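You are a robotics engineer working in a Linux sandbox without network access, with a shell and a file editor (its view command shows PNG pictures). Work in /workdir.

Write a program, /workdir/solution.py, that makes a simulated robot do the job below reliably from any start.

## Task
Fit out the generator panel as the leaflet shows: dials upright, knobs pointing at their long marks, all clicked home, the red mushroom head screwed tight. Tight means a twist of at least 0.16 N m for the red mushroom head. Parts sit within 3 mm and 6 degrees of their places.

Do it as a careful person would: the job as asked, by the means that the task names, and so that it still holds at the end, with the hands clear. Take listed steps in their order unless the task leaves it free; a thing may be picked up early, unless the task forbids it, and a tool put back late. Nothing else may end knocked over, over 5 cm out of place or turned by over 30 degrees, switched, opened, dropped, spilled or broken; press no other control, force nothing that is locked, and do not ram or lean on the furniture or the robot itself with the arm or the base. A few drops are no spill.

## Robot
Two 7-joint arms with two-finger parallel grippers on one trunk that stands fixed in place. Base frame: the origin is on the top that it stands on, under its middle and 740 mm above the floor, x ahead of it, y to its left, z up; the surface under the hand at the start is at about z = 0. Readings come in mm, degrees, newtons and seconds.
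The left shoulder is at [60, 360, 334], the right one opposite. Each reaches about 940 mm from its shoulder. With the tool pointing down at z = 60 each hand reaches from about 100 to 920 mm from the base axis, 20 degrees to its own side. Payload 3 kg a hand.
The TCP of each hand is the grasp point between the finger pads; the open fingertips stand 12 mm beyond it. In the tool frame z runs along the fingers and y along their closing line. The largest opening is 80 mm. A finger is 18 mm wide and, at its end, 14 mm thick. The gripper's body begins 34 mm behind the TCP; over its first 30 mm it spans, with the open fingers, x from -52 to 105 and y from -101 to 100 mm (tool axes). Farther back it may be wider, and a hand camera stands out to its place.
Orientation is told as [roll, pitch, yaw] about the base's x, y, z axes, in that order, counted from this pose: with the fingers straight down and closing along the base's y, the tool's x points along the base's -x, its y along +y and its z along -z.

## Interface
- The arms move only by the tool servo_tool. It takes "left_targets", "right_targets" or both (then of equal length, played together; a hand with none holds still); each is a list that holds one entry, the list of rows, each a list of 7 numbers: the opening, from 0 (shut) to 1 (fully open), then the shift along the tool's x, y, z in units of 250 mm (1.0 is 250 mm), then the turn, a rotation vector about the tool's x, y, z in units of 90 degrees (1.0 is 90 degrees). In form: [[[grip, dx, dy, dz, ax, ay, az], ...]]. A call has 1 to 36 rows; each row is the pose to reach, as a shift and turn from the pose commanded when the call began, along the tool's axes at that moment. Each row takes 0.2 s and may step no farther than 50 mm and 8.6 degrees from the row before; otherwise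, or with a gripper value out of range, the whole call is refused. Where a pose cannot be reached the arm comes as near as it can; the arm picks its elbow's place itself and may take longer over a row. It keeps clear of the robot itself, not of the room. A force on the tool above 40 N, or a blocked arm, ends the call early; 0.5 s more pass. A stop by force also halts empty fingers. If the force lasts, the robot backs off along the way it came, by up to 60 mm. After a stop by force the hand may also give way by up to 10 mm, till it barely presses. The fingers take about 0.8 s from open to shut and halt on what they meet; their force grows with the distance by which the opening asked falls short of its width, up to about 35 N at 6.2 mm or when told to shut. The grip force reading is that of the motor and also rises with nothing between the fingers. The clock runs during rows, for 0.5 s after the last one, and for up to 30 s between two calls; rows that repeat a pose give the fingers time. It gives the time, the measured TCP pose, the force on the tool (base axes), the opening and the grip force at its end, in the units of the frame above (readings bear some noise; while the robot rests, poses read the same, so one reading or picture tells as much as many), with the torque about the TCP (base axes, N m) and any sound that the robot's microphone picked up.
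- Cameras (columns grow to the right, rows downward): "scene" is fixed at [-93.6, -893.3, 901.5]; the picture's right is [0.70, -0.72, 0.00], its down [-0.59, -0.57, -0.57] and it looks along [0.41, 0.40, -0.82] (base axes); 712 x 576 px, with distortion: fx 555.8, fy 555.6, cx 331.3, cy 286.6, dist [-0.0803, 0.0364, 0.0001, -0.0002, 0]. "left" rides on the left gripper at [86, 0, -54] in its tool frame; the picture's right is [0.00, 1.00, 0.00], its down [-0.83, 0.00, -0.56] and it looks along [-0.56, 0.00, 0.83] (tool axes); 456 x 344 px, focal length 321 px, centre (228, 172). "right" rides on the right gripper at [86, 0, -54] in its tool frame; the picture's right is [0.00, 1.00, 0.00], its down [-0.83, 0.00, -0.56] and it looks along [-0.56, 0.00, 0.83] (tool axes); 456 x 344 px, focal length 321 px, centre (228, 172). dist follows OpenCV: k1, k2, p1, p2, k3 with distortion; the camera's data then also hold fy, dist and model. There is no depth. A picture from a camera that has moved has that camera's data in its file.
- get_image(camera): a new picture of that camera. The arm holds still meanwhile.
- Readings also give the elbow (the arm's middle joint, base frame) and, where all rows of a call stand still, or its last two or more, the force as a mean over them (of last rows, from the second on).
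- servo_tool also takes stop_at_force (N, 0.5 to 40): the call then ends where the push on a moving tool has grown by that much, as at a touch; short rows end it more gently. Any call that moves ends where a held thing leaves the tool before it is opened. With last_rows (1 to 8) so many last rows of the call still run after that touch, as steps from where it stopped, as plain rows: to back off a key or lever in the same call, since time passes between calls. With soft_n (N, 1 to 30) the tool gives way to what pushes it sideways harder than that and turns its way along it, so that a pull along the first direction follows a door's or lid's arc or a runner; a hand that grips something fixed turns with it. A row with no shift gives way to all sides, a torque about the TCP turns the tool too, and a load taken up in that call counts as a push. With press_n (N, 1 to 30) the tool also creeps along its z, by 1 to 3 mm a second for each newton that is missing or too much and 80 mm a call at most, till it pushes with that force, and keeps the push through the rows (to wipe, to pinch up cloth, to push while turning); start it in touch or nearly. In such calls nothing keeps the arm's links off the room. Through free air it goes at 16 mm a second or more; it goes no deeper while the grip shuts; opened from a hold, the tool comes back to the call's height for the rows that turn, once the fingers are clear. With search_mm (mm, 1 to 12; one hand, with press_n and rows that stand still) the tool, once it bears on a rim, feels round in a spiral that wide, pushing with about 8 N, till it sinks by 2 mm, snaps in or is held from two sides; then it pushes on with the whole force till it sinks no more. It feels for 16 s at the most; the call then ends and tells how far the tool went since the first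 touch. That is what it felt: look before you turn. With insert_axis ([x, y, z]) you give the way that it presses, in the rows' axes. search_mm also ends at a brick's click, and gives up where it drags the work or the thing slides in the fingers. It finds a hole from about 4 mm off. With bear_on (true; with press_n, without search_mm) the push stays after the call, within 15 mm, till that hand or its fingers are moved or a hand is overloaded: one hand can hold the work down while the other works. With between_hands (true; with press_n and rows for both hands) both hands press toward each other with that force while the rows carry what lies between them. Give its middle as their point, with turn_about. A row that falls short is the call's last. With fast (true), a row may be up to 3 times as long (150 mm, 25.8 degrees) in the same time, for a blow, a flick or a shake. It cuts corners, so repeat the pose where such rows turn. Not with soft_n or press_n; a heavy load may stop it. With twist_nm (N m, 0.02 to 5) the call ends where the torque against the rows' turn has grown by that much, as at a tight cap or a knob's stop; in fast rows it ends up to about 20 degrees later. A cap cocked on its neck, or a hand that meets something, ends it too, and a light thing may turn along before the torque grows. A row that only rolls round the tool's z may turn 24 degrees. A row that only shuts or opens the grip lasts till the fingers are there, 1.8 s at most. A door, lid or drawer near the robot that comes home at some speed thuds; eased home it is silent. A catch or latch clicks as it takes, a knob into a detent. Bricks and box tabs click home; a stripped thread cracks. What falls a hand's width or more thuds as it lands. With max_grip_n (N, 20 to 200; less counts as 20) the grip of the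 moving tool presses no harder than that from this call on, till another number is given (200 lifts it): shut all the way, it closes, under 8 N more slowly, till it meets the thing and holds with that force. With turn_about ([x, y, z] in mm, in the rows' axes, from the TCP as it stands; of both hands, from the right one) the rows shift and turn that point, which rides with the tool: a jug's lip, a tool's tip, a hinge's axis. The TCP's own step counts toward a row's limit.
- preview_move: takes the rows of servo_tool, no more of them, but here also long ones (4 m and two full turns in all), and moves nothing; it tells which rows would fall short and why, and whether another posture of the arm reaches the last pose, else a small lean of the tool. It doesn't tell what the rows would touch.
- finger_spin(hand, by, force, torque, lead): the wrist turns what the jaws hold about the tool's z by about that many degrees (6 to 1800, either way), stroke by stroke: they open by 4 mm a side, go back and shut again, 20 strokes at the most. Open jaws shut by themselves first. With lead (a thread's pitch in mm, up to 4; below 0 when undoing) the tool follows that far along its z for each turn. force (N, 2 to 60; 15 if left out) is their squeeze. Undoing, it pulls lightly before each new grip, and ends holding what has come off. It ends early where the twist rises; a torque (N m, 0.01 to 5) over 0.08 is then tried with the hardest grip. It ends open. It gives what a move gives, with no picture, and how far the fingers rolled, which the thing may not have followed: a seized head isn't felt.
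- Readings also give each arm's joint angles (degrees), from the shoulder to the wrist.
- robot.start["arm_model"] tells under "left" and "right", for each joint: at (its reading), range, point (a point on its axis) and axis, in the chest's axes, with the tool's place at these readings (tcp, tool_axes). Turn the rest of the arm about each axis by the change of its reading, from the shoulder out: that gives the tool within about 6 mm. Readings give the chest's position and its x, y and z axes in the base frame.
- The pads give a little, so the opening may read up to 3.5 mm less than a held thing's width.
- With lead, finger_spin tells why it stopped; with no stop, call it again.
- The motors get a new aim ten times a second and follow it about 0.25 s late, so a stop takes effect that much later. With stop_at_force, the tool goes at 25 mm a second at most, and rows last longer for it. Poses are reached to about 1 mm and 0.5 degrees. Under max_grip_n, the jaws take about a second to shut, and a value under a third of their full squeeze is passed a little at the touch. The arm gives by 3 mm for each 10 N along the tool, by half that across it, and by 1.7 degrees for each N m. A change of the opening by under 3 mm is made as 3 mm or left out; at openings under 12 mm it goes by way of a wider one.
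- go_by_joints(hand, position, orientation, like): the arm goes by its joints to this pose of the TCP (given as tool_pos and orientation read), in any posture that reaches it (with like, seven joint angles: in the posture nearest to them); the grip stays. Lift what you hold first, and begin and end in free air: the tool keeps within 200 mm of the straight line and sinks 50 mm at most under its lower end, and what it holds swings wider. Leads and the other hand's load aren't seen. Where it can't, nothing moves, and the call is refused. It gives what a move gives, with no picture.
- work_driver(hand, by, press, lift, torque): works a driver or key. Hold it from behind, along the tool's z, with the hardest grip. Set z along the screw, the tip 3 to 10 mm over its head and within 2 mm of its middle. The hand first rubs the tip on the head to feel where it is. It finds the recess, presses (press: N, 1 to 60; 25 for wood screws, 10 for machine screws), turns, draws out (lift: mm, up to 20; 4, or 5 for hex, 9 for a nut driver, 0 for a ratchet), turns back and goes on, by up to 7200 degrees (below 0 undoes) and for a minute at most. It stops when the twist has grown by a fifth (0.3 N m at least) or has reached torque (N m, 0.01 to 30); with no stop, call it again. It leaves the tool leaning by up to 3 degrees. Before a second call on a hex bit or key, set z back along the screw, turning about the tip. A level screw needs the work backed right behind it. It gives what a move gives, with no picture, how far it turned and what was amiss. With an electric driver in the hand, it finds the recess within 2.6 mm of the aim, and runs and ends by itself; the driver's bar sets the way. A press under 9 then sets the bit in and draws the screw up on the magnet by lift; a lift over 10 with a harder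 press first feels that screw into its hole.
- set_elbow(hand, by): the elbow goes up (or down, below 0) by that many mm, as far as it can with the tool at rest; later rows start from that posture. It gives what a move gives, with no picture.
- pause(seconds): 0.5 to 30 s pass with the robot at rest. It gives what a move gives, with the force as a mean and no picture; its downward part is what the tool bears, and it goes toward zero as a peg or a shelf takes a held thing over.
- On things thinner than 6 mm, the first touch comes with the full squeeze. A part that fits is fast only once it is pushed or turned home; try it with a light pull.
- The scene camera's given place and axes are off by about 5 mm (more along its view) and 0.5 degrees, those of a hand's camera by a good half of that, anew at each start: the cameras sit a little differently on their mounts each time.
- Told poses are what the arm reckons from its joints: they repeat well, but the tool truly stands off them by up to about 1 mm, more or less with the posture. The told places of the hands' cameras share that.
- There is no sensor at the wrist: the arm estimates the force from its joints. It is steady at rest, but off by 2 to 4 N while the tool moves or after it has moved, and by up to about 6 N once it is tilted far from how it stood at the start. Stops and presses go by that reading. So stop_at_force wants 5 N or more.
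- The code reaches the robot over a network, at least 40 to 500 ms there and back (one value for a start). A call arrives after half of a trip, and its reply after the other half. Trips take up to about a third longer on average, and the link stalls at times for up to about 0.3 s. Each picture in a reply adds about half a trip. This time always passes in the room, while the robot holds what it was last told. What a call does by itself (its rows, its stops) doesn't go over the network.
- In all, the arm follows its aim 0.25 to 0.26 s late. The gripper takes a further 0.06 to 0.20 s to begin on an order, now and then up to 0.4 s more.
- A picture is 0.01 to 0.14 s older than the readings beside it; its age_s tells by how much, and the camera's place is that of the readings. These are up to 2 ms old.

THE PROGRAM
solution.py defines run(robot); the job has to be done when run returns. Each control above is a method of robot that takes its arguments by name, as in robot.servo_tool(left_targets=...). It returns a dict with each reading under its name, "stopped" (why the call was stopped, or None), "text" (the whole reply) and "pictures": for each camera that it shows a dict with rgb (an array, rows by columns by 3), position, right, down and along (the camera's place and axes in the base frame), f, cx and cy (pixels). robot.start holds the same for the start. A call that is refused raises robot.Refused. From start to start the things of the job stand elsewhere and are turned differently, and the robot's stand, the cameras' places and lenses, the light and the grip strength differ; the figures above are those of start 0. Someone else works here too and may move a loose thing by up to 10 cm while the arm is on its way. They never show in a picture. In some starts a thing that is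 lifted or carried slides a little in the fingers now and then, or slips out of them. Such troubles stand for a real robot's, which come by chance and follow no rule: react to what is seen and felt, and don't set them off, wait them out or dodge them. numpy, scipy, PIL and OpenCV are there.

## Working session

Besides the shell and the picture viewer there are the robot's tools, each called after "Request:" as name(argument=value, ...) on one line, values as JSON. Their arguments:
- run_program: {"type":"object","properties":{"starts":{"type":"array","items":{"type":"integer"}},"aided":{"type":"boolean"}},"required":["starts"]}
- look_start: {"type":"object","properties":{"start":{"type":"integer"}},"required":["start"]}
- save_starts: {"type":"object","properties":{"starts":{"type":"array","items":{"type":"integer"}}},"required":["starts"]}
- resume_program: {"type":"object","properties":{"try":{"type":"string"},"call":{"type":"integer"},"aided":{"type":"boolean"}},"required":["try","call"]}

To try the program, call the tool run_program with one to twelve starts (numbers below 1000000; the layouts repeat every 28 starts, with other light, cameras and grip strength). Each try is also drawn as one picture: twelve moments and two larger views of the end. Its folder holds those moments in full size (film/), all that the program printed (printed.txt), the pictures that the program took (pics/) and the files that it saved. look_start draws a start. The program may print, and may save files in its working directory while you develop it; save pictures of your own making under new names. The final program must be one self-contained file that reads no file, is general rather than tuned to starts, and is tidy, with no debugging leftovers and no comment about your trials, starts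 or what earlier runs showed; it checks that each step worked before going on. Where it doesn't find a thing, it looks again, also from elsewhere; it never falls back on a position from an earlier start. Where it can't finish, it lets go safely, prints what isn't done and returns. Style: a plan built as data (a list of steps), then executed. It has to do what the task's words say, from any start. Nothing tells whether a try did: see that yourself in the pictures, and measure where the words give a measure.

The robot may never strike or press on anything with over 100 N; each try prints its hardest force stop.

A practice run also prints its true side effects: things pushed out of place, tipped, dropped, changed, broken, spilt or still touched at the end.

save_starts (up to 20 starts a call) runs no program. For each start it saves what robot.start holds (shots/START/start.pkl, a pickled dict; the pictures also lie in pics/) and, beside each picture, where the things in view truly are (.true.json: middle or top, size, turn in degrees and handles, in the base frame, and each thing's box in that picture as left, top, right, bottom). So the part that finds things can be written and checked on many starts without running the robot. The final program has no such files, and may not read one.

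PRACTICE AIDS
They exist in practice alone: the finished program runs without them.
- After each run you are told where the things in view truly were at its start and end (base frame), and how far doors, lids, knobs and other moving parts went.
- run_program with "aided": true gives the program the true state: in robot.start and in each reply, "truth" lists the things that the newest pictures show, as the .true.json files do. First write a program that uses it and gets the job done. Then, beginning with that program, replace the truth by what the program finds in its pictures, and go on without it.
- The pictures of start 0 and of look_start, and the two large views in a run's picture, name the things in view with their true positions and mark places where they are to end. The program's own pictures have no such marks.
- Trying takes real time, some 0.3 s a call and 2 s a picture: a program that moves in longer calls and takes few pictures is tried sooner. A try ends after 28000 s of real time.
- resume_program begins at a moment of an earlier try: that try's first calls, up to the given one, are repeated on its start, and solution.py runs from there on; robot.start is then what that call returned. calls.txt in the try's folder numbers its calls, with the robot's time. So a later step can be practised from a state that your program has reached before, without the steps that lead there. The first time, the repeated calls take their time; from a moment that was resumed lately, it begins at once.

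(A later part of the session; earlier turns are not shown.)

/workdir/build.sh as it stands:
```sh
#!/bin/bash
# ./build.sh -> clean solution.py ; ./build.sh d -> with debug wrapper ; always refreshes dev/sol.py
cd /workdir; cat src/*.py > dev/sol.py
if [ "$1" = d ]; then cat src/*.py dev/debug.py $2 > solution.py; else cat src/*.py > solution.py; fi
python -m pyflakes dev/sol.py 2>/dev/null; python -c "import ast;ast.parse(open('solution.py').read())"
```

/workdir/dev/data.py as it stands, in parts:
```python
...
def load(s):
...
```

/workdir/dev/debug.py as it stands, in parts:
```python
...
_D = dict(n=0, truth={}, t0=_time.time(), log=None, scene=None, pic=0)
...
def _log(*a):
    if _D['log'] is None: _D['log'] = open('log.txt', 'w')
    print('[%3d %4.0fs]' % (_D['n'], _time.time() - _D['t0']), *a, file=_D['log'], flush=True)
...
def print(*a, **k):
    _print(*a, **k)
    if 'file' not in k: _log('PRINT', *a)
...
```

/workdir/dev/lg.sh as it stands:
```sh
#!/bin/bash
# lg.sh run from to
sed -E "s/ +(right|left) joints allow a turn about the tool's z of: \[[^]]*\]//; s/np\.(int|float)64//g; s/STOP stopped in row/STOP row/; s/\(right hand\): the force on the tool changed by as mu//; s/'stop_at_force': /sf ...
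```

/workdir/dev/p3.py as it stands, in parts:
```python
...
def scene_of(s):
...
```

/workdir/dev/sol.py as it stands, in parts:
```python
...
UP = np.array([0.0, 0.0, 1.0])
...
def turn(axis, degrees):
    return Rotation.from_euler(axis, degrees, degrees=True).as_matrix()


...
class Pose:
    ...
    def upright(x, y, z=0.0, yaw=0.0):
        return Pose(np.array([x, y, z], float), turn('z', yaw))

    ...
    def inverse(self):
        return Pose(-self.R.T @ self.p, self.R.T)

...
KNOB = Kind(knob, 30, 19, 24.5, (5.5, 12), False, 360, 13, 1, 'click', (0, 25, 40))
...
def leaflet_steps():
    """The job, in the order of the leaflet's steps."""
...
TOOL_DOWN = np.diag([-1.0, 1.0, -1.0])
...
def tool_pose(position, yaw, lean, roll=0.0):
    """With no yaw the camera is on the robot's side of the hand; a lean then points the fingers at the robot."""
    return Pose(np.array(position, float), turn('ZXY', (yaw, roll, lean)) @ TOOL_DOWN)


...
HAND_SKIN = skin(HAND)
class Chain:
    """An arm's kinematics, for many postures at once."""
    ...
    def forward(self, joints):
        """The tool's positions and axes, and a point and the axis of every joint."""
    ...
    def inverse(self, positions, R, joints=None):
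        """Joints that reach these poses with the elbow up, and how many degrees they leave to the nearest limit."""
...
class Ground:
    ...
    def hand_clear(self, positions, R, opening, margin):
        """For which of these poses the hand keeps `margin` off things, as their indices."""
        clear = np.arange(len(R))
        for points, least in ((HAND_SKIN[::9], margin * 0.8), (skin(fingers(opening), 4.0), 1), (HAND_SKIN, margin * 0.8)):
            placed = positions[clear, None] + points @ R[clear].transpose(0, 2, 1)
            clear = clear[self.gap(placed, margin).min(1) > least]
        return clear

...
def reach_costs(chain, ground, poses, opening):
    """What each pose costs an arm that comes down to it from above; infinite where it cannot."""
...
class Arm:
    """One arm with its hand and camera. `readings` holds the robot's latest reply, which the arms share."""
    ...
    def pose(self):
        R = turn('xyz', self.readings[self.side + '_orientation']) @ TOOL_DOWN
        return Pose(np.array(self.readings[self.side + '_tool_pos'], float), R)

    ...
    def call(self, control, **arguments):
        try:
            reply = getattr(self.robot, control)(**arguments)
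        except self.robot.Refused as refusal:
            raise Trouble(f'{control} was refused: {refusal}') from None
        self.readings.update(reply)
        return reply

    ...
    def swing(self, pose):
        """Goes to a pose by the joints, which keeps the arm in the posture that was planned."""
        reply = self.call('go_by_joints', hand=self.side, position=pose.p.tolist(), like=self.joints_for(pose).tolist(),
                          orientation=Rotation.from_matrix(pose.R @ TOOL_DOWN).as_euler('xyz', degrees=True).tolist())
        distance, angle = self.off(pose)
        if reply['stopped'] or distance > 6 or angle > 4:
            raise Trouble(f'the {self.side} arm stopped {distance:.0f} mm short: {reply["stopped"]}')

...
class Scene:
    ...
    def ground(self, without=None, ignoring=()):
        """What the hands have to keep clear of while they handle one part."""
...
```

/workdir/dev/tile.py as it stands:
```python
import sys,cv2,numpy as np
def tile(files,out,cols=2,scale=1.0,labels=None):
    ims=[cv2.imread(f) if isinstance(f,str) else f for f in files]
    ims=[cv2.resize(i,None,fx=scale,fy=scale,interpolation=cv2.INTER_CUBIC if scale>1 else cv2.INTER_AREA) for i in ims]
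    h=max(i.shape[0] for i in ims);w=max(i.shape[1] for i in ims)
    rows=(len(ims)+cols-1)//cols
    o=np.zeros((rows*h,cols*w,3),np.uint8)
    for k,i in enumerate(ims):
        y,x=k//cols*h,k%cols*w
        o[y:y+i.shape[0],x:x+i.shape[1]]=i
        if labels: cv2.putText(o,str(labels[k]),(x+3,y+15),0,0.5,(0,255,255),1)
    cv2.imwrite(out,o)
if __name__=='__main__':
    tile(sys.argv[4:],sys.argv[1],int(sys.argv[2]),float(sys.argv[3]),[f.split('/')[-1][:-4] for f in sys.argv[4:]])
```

```bash
cd /workdir; cat > dev/e2.py <<'E'

def run(robot):
    rd = dict(robot.start)
    sc = Scene(leaflet_steps(), [Arm(robot, s, rd) for s in ('right', 'left')]); _D['scene'] = sc
    r, l = sc.arms
    home = l.pose
    def pv(T):
        ch = l.pose.inverse() * T
        row = [1.0, *(ch.p / 250), *(Rotation.from_matrix(ch.R).as_rotvec(degrees=True) / 90)]
        rows = [[1.0, *(np.array(row[1:]) * k / 6).tolist()] for k in range(1, 7)]
        t = l.call('preview_move', left_targets=[rows])['text']
    for b in (-23, -60, 20):
        try: r.swing(tool_pose(r.chain.base + turn('z', b) @ [260, 0, 760], b, 0))
        except Trouble: continue
        for yaw, lean, y in ((26.7, 25, -423), (-168.9, -10, -423), (26.7, 25, -400), (26.7, 25, -380)):
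            T = tool_pose([209, y, 160], yaw, lean)
            _log('TRY', b, yaw, lean, y, l.chain.inverse(T.p[None], T.R[None]))
            if b == -23 and y == -423: pv(T)
            try:
                l.swing(T); l.swing(home)
            except Trouble: pass
E
./build.sh d dev/e2.py; sed -n 30,40p runs/023_start16/calls.txt | cut -c1-120
```

```text
30 61.0 s go_by_joints
31 61.2 s get_image
32 63.5 s go_by_joints
33 63.7 s get_image
34 66.0 s go_by_joints
35 66.2 s get_image
36 109.4 s go_by_joints
37 111.6 s go_by_joints
```

Request:
resume_program(try="023_start16", call=35)

```text
start 16: the program ran to its end; ended at 82 s after 18 calls; force stops 0; side effects: none; picture: runs/024_start16/film.png
truly, at the start (base frame, mm): yellow stop collar middle [433.0, -49.0, 5.0], turned -90.0 degrees; black panel meter middle [141.0, 41.0, 21.0], turned -102.0 degrees; grey panel meter middle [414.0, 48.0, 21.0], turned -121.0 degrees; white panel meter middle [293.0, 24.0, 21.0], turned -97.0 degrees; white pilot lamp middle [417.0, -535.0, 19.0], turned -64.0 degrees; yellow pilot lamp middle [218.0, -478.0, 19.0], turned -83.0 degrees; green pilot lamp middle [245.0, -557.0, 19.0], turned -85.0 degrees; blue pilot lamp middle [435.0, -448.0, 19.0], turned -77.0 degrees; red pilot lamp middle [297.0, -503.0, 19.0], turned -100.0 degrees; square green pushbutton middle [365.0, -451.0, 19.0], turned -114.0 degrees; square red pushbutton middle [506.0, -515.0, 19.0], turned -93.0 degrees; square black pushbutton middle [209.0, -423.0, 19.0], turned -63.0 degrees; black pointer knob middle [197.0, -111.0, 10.0], turned -105.0 degrees; blue pointer knob middle [190.0, -58.0, 10.0], turned -111.0 degrees; red mushroom head middle [364.0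, -26.0, 13.0], turned -109.0 degrees; leaflet middle [598.0, -174.0, 133.0], turned -87.0 degrees
truly, at the end (base frame, mm): yellow stop collar middle [433.0, -49.0, 5.0], turned -90.0 degrees; grey panel meter middle [414.0, 48.0, 21.0], turned -121.0 degrees; white panel meter middle [293.0, 24.0, 21.0], turned -97.0 degrees; white pilot lamp middle [417.0, -535.0, 19.0], turned -64.0 degrees; yellow pilot lamp middle [218.0, -478.0, 19.0], turned -83.0 degrees; green pilot lamp middle [245.0, -557.0, 19.0], turned -85.0 degrees; blue pilot lamp middle [435.0, -448.0, 19.0], turned -77.0 degrees; red pilot lamp middle [297.0, -503.0, 19.0], turned -100.0 degrees; square green pushbutton middle [365.0, -451.0, 19.0], turned -114.0 degrees; square red pushbutton middle [506.0, -515.0, 19.0], turned -93.0 degrees; square black pushbutton middle [209.0, -423.0, 19.0], turned -63.0 degrees; black pointer knob middle [197.0, -111.0, 10.0], turned -105.0 degrees; blue pointer knob middle [190.0, -58.0, 10.0], turned -111.0 degrees; red mushroom head middle [364.0, -26.0, 13.0], turned -109.0 degrees; leaflet middle [598.0, -174.0, 133.0], turned -87.0 degrees; teal caddy middle [333.0, 225.0, 14.0], turned -90.0 degrees
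```

```bash
cd /workdir; dev/lg.sh 024_start16 0 999 420 | sed 's/go_by_joints was refused: //; s/array//g; s/  */ /g'
```

```text
[ 1 65s] r go_by [ 299.4 -462.2 759.8] y-23.0 l0.1 r0.2 w80.0 F [0.5 1.4 0.1] 
[ 1 65s] TRY -23 26.7 25 -423 (([[74.4, 56.6, 0. , 58.9, 27.9, 62.4, 88.5]]), ([30.5]))
[ 3 66s] l go_by_joints REFUSED it found no way there; nothing moved
[ 3 66s] TRY -23 -168.9 -10 -423 (([[ 77. , 62.9, 0. , 45. , 10.5, 72.7, -95.1]]), ([36.1]))
[ 4 67s] l preview left hand would fall short: row 5, 6 (row 5: the arm would meet the other arm; short by 27.0 mm and 9.0 degrees; no clear posture reaches the last pose from here)
[ 5 68s] l go_by_joints REFUSED it found no way there; nothing moved
[ 5 68s] TRY -23 26.7 25 -400 (([[74.2, 50.5, 0. , 69.5, 29.1, 58.5, 85.8]]), ([33.2]))
[ 6 68s] l go_by_joints REFUSED it found no way there; nothing moved
[ 6 68s] TRY -23 26.7 25 -380 (([[74. , 46.2, 0. , 77. , 30.1, 55.8, 83.7]]), ([35.3]))
[ 7 68s] l go_by_joints REFUSED it found no way there; nothing moved
[ 8 70s] r go_by [ 189.7 -584.8 760.3] y-59.9 l0.2 r0.0 w80.0 F [ 2.9 0.7 -1.4] 
[ 8 70s] TRY -60 26.7 25 -423 (([[74.4, 56.6, 0. , 58.9, 27.9, 62.4, 88.5]]), ([30.5]))
[ 9 70s] l go_by_joints REFUSED it found no way there; nothing moved
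[ 9 70s] TRY -60 -168.9 -10 -423 (([[ 77. , 62.9, 0. , 45. , 10.5, 72.7, -95.1]]), ([36.1]))
[ 10 72s] l go_by_joints REFUSED it found no way there; nothing moved
[ 10 72s] TRY -60 26.7 25 -400 (([[74.2, 50.5, 0. , 69.5, 29.1, 58.5, 85.8]]), ([33.2]))
[ 11 72s] l go_by_joints REFUSED it found no way there; nothing moved
[ 11 72s] TRY -60 26.7 25 -380 (([[74. , 46.2, 0. , 77. , 30.1, 55.8, 83.7]]), ([35.3]))
[ 12 72s] l go_by_joints REFUSED it found no way there; nothing moved
[ 13 76s] r go_by [ 304.2 -270.5 759.8] y20.0 l0.1 r0.1 w80.0 F [ 1.6 -1. -1. ] 
[ 13 76s] TRY 20 26.7 25 -423 (([[74.4, 56.6, 0. , 58.9, 27.9, 62.4, 88.5]]), ([30.5]))
[ 14 76s] l go_by_joints REFUSED it found no way there; nothing moved
[ 14 76s] TRY 20 -168.9 -10 -423 (([[ 77. , 62.9, 0. , 45. , 10.5, 72.7, -95.1]]), ([36.1]))
[ 15 76s] l go_by_joints REFUSED it found no way there; nothing moved
[ 15 76s] TRY 20 26.7 25 -400 (([[74.2, 50.5, 0. , 69.5, 29.1, 58.5, 85.8]]), ([33.2]))
[ 16 77s] l go_by_joints REFUSED it found no way there; nothing moved
[ 16 77s] TRY 20 26.7 25 -380 (([[74. , 46.2, 0. , 77. , 30.1, 55.8, 83.7]]), ([35.3]))
[ 17 79s] l go_by [ 208.7 -379.9 160. ] y26.7 l24.9 r-0.1 w80.0 F [-0.3 -1.1 -1.8] 
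[ 18 83s] l go_by [ 325.5 -121.4 163.9] y-61.2 l8.0 r-0.2 w80.0 F [-0.9 -1.8 -1.7] 
```

```bash
cd /workdir; ls runs/024_start16/film runs/023_start21/film; python dev/tile.py view/a.png 2 0.9 runs/024_start16/film/{09,10}*.png runs/023_start21/film/{07,08}*.png
```

```text
runs/023_start21/film:
00_0s.png
01_14s.png
02_28s.png
03_36s.png
04_56s.png
05_67s.png
06_79s.png
07_91s.png
08_105s.png
09_111s.png
10_126s.png
11_137s.png

runs/024_start16/film:
00_0s.png
01_7s.png
02_14s.png
03_19s.png
04_24s.png
05_32s.png
06_56s.png
07_61s.png
08_66s.png
09_71s.png
10_79s.png
11_82s.png
```

View /workdir/view/a.png

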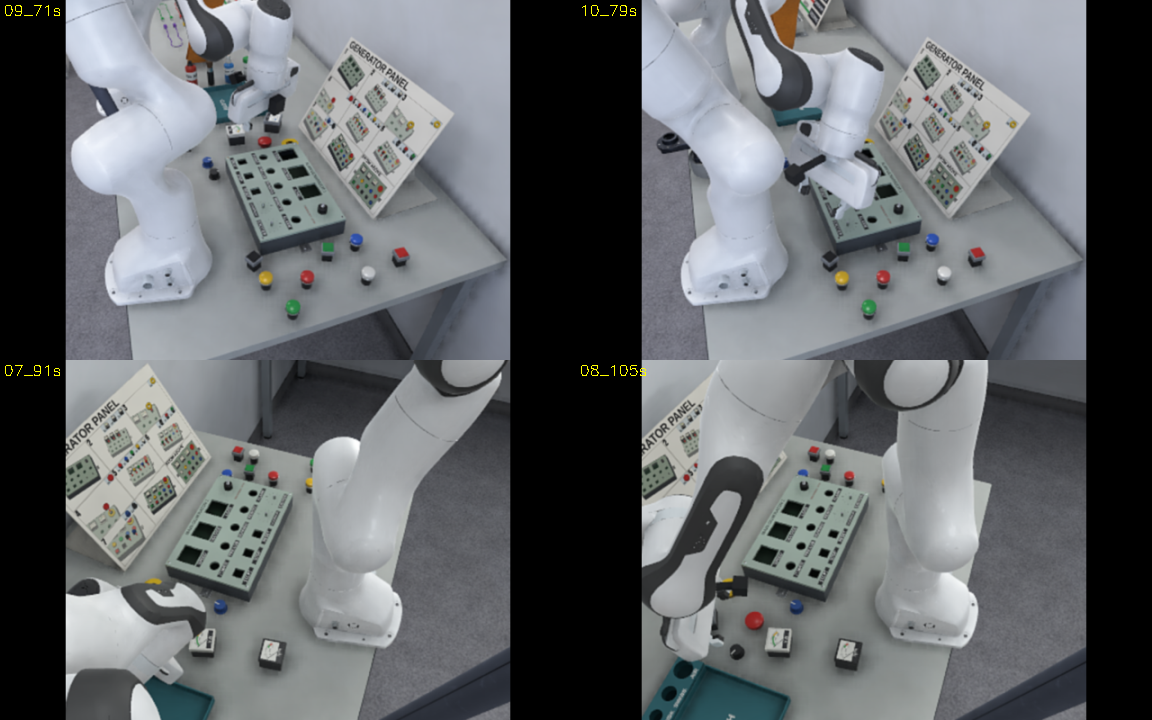

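```bash
cd /workdir/dev; cat > w5.py <<'E'
from vis import *
st=pickle.load(open('../shots/16/start.pkl','rb'));R_,L_=Chain(st,'right'),Chain(st,'left')
def seg(P,a,b):
    t=np.clip((P-a)@(b-a)/((b-a)@(b-a)),0,1);return np.linalg.norm(P-a-t[...,None]*(b-a),axis=-1)
def clear(b,T):
    q,room=L_.inverse(T.p[None],T.R[None]);_,_,pts,ax=L_.forward(q);pts,ax=pts[0],ax[0]
    S=R_.points[1];side=turn('z',b)@[0,75,0]
    def d(P): return np.minimum(seg(P,S-side,S+side),seg(P,S-side,S-140*UP))-55
    out=dict(hand=d(T(HAND_SKIN)).min(),l7=d(T(np.array([[0,0,z] for z in(-150,-200,-240)]))).min()-44,wrist=d(pts[4])-55)
    for s in(1,-1): out['bulge%+d'%s]=min(d(pts[4]+k*(pts[3]-pts[4])+s*o*ax[5])-r for k,o,r in((0,80,50),(.25,70,45),(.5,30,55)))
    return ' '.join('%s %4.0f'%x for x in out.items())+'  ax6 %s'%ax[5]
for b,p,y,l,r,ok in[(b,(209,yy,160),y,l,0,(b,yy)==(20,-380)) for b in(-23,-60,20) for y,l,yy in((26.7,25,-423),(-168.9,-10,-423),(26.7,25,-400),(26.7,25,-380))]+[
  (28,(183.6,-293.9,160),-169,-20,8,1),(28,(323,-340,231),-129,25,0,1),(65.7,(323,-340,231),-129,25,0,0),(65.7,(319.6,-334.5,231),-158.6,25,0,1),(65.7,(131.8,-200,160),-119,10,-8,1),
  (-75,(323,-340,231),-129,25,0,0),(-75,(362.5,-290,224),-128.5,5,0,1),(-75,(323,-309,230),-68.6,14,0,1),(26,(192,-296,160),-167.5,-15,8,1)]:
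    print('OK ' if ok else 'NO ',b,p,y,l,clear(b,tool_pose(p,y,l,r)))
E
python w5.py; grep -h "l go_by" ../runs/022_start{1,2,6,7,11}/log.txt | awk -F'[][]' '{split($4,a," "); if (a[1]<260 && a[2]<0) print $4,$5}' | cut -c1-50
```

```text
NO  -23 (209, -423, 160) 26.7 25 hand   49 l7  107 wrist   48 bulge+1  115 bulge-1   10  ax6 [ 0.8   0.43 -0.42]
NO  -23 (209, -423, 160) -168.9 -10 hand   61 l7   86 wrist   30 bulge+1   91 bulge-1  -23  ax6 [ 0.95  0.28 -0.17]
NO  -23 (209, -400, 160) 26.7 25 hand   39 l7   98 wrist   44 bulge+1  115 bulge-1    4  ax6 [ 0.77  0.47 -0.42]
NO  -23 (209, -380, 160) 26.7 25 hand   34 l7   91 wrist   44 bulge+1  116 bulge-1   -0  ax6 [ 0.76  0.5  -0.42]
NO  -60 (209, -423, 160) 26.7 25 hand   43 l7   63 wrist   13 bulge+1   87 bulge-1  -28  ax6 [ 0.8   0.43 -0.42]
NO  -60 (209, -423, 160) -168.9 -10 hand   33 l7   49 wrist  -10 bulge+1   67 bulge-1  -47  ax6 [ 0.95  0.28 -0.17]
NO  -60 (209, -400, 160) 26.7 25 hand   39 l7   55 wrist   14 bulge+1   90 bulge-1  -30  ax6 [ 0.77  0.47 -0.42]
NO  -60 (209, -380, 160) 26.7 25 hand   34 l7   49 wrist   19 bulge+1   96 bulge-1  -28  ax6 [ 0.76  0.5  -0.42]
NO  20 (209, -423, 160) 26.7 25 hand   19 l7   87 wrist   83 bulge+1  152 bulge-1   25  ax6 [ 0.8   0.43 -0.42]
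NO  20 (209, -423, 160) -168.9 -10 hand   44 l7   53 wrist   53 bulge+1  125 bulge-1  -12  ax6 [ 0.95  0.28 -0.17]
NO  20 (209, -400, 160) 26.7 25 hand   12 l7   92 wrist   88 bulge+1  164 bulge-1   31  ax6 [ 0.77  0.47 -0.42]
OK  20 (209, -380, 160) 26.7 25 hand    8 l7   97 wrist   92 bulge+1  167 bulge-1   35  ax6 [ 0.76  0.5  -0.42]
OK  28 (183.6, -293.9, 160) -169 -20 hand   51 l7   99 wrist   95 bulge+1  173 bulge-1   34  ax6 [ 0.74  0.56 -0.36]
OK  28 (323, -340, 231) -129 25 hand   78 l7   93 wrist   96 bulge+1  161 bulge-1   25  ax6 [0.92 0.2  0.34]
NO  65.7 (323, -340, 231) -129 25 hand   44 l7   59 wrist   58 bulge+1  138 bulge-1   -4  ax6 [0.92 0.2  0.34]
OK  65.7 (319.6, -334.5, 231) -158.6 25 hand   40 l7   40 wrist   67 bulge+1  139 bulge-1   20  ax6 [0.91 0.06 0.41]
OK  65.7 (131.8, -200, 160) -119 10 hand   45 l7   41 wrist  105 bulge+1  152 bulge-1   70  ax6 [ 0.99  0.14 -0.01]
NO  -75 (323, -340, 231) -129 25 hand   25 l7   63 wrist   43 bulge+1  123 bulge-1  -18  ax6 [0.92 0.2  0.34]
OK  -75 (362.5, -290, 224) -128.5 5 hand  109 l7  130 wrist  132 bulge+1  212 bulge-1   66  ax6 [0.93 0.37 0.08]
OK  -75 (323, -309, 230) -68.6 14 hand   44 l7  109 wrist  113 bulge+1  189 bulge-1   56  ax6 [0.93 0.37 0.  ]
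OK  26 (192, -296, 160) -167.5 -15 hand   52 l7   92 wrist   89 bulge+1  169 bulge-1   24  ax6 [ 0.82  0.5  -0.29]
 162.3 -199.9  160.6  y-157.2 l-0.1 r0.1 w80.2 F 
136.4 -23.9 160.2  y164.9 l-0.2 r-0.1 w47.5 F 
 166.6 -238.7  160.1  y-146.6 l-5.2 r8.3 w80.0 F 
 170.3 -253.   160.4  y1.0 l29.8 r-7.9 w80.0 F 
```

```bash
cd /workdir/dev; cat > w6.py <<'E'
from p3 import *
rng=np.random.default_rng(0)
def explore(s,name,mounted,pos=None):
    sc=scene_of(s);part=[p for p in sc.parts if p.name==name][0]
    if pos: part.pose=Pose.upright(*pos)
    others=[p for p in sc.parts if p is not part]
    if mounted:
        for p in others: p.pose=sc.home(p);p.mounted=True
    g=sc.ground(part,others);k=part.kind;n=200000
    X=np.c_[rng.uniform(0,360,n),rng.uniform(-45,65,n),rng.uniform(-22,22,n),rng.uniform(0,9 if k is KNOB else 18,n),rng.uniform(0,360,n)]
    R=Rotation.from_euler('ZXY',X[:,[0,2,1]],degrees=True).as_matrix()@TOOL_DOWN
    C=np.array([[x,y,12] for x in(-9,9) for y in(-14,14)])@R.transpose(0,2,1);low=C[np.arange(n),C[...,2].argmin(1)]
    P=part.pose.p+np.c_[X[:,3]*np.cos(np.radians(X[:,4])),X[:,3]*np.sin(np.radians(X[:,4])),np.full(n,k.height)]-low
    f=np.concatenate([i+g.hand_clear(P[i:i+1000],R[i:i+1000],0,3) for i in range(0,n,1000)])
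    print(s,name,part.pose.p,'mounted',mounted,len(f))
    if len(f):
        for a in sc.arms:
            A=reach_costs(a.chain,g,[Pose(P[i],R[i]) for i in f[:1000]],0);ok=f[:1000][np.isfinite(A)]
            print('  ',a.side,len(ok),*((X[ok].min(0).round(),X[ok].max(0).round()) if len(ok) else ()))
for m in(False,True):
    explore(12,'blue knob',m);explore(0,'blue knob',m,(196,-370))
explore(0,'black meter',False,(185,-350,0,20))
E
time python w6.py 2>&1 | cut -c1-150
```

```text
12 blue knob [ 177. -341.    0.] mounted False 1
   right 0
   left 1 [224. -38.  11.   7.   1.] [224. -38.  11.   7.   1.]
0 blue knob [ 196. -370.    0.] mounted False 0
12 blue knob [ 177. -341.    0.] mounted True 0
0 blue knob [ 196. -370.    0.] mounted True 0
0 black meter [ 185. -350.    0.] mounted False 402
   right 7 [ 53.  52. -21.  13.  22.] [62. 60.  5. 18. 90.]
   left 348 [  2. -45. -21.   0.   0.] [360.  60.  22.  18. 360.]
real	0m21.847s
user	0m21.251s
sys	0m0.797s
```

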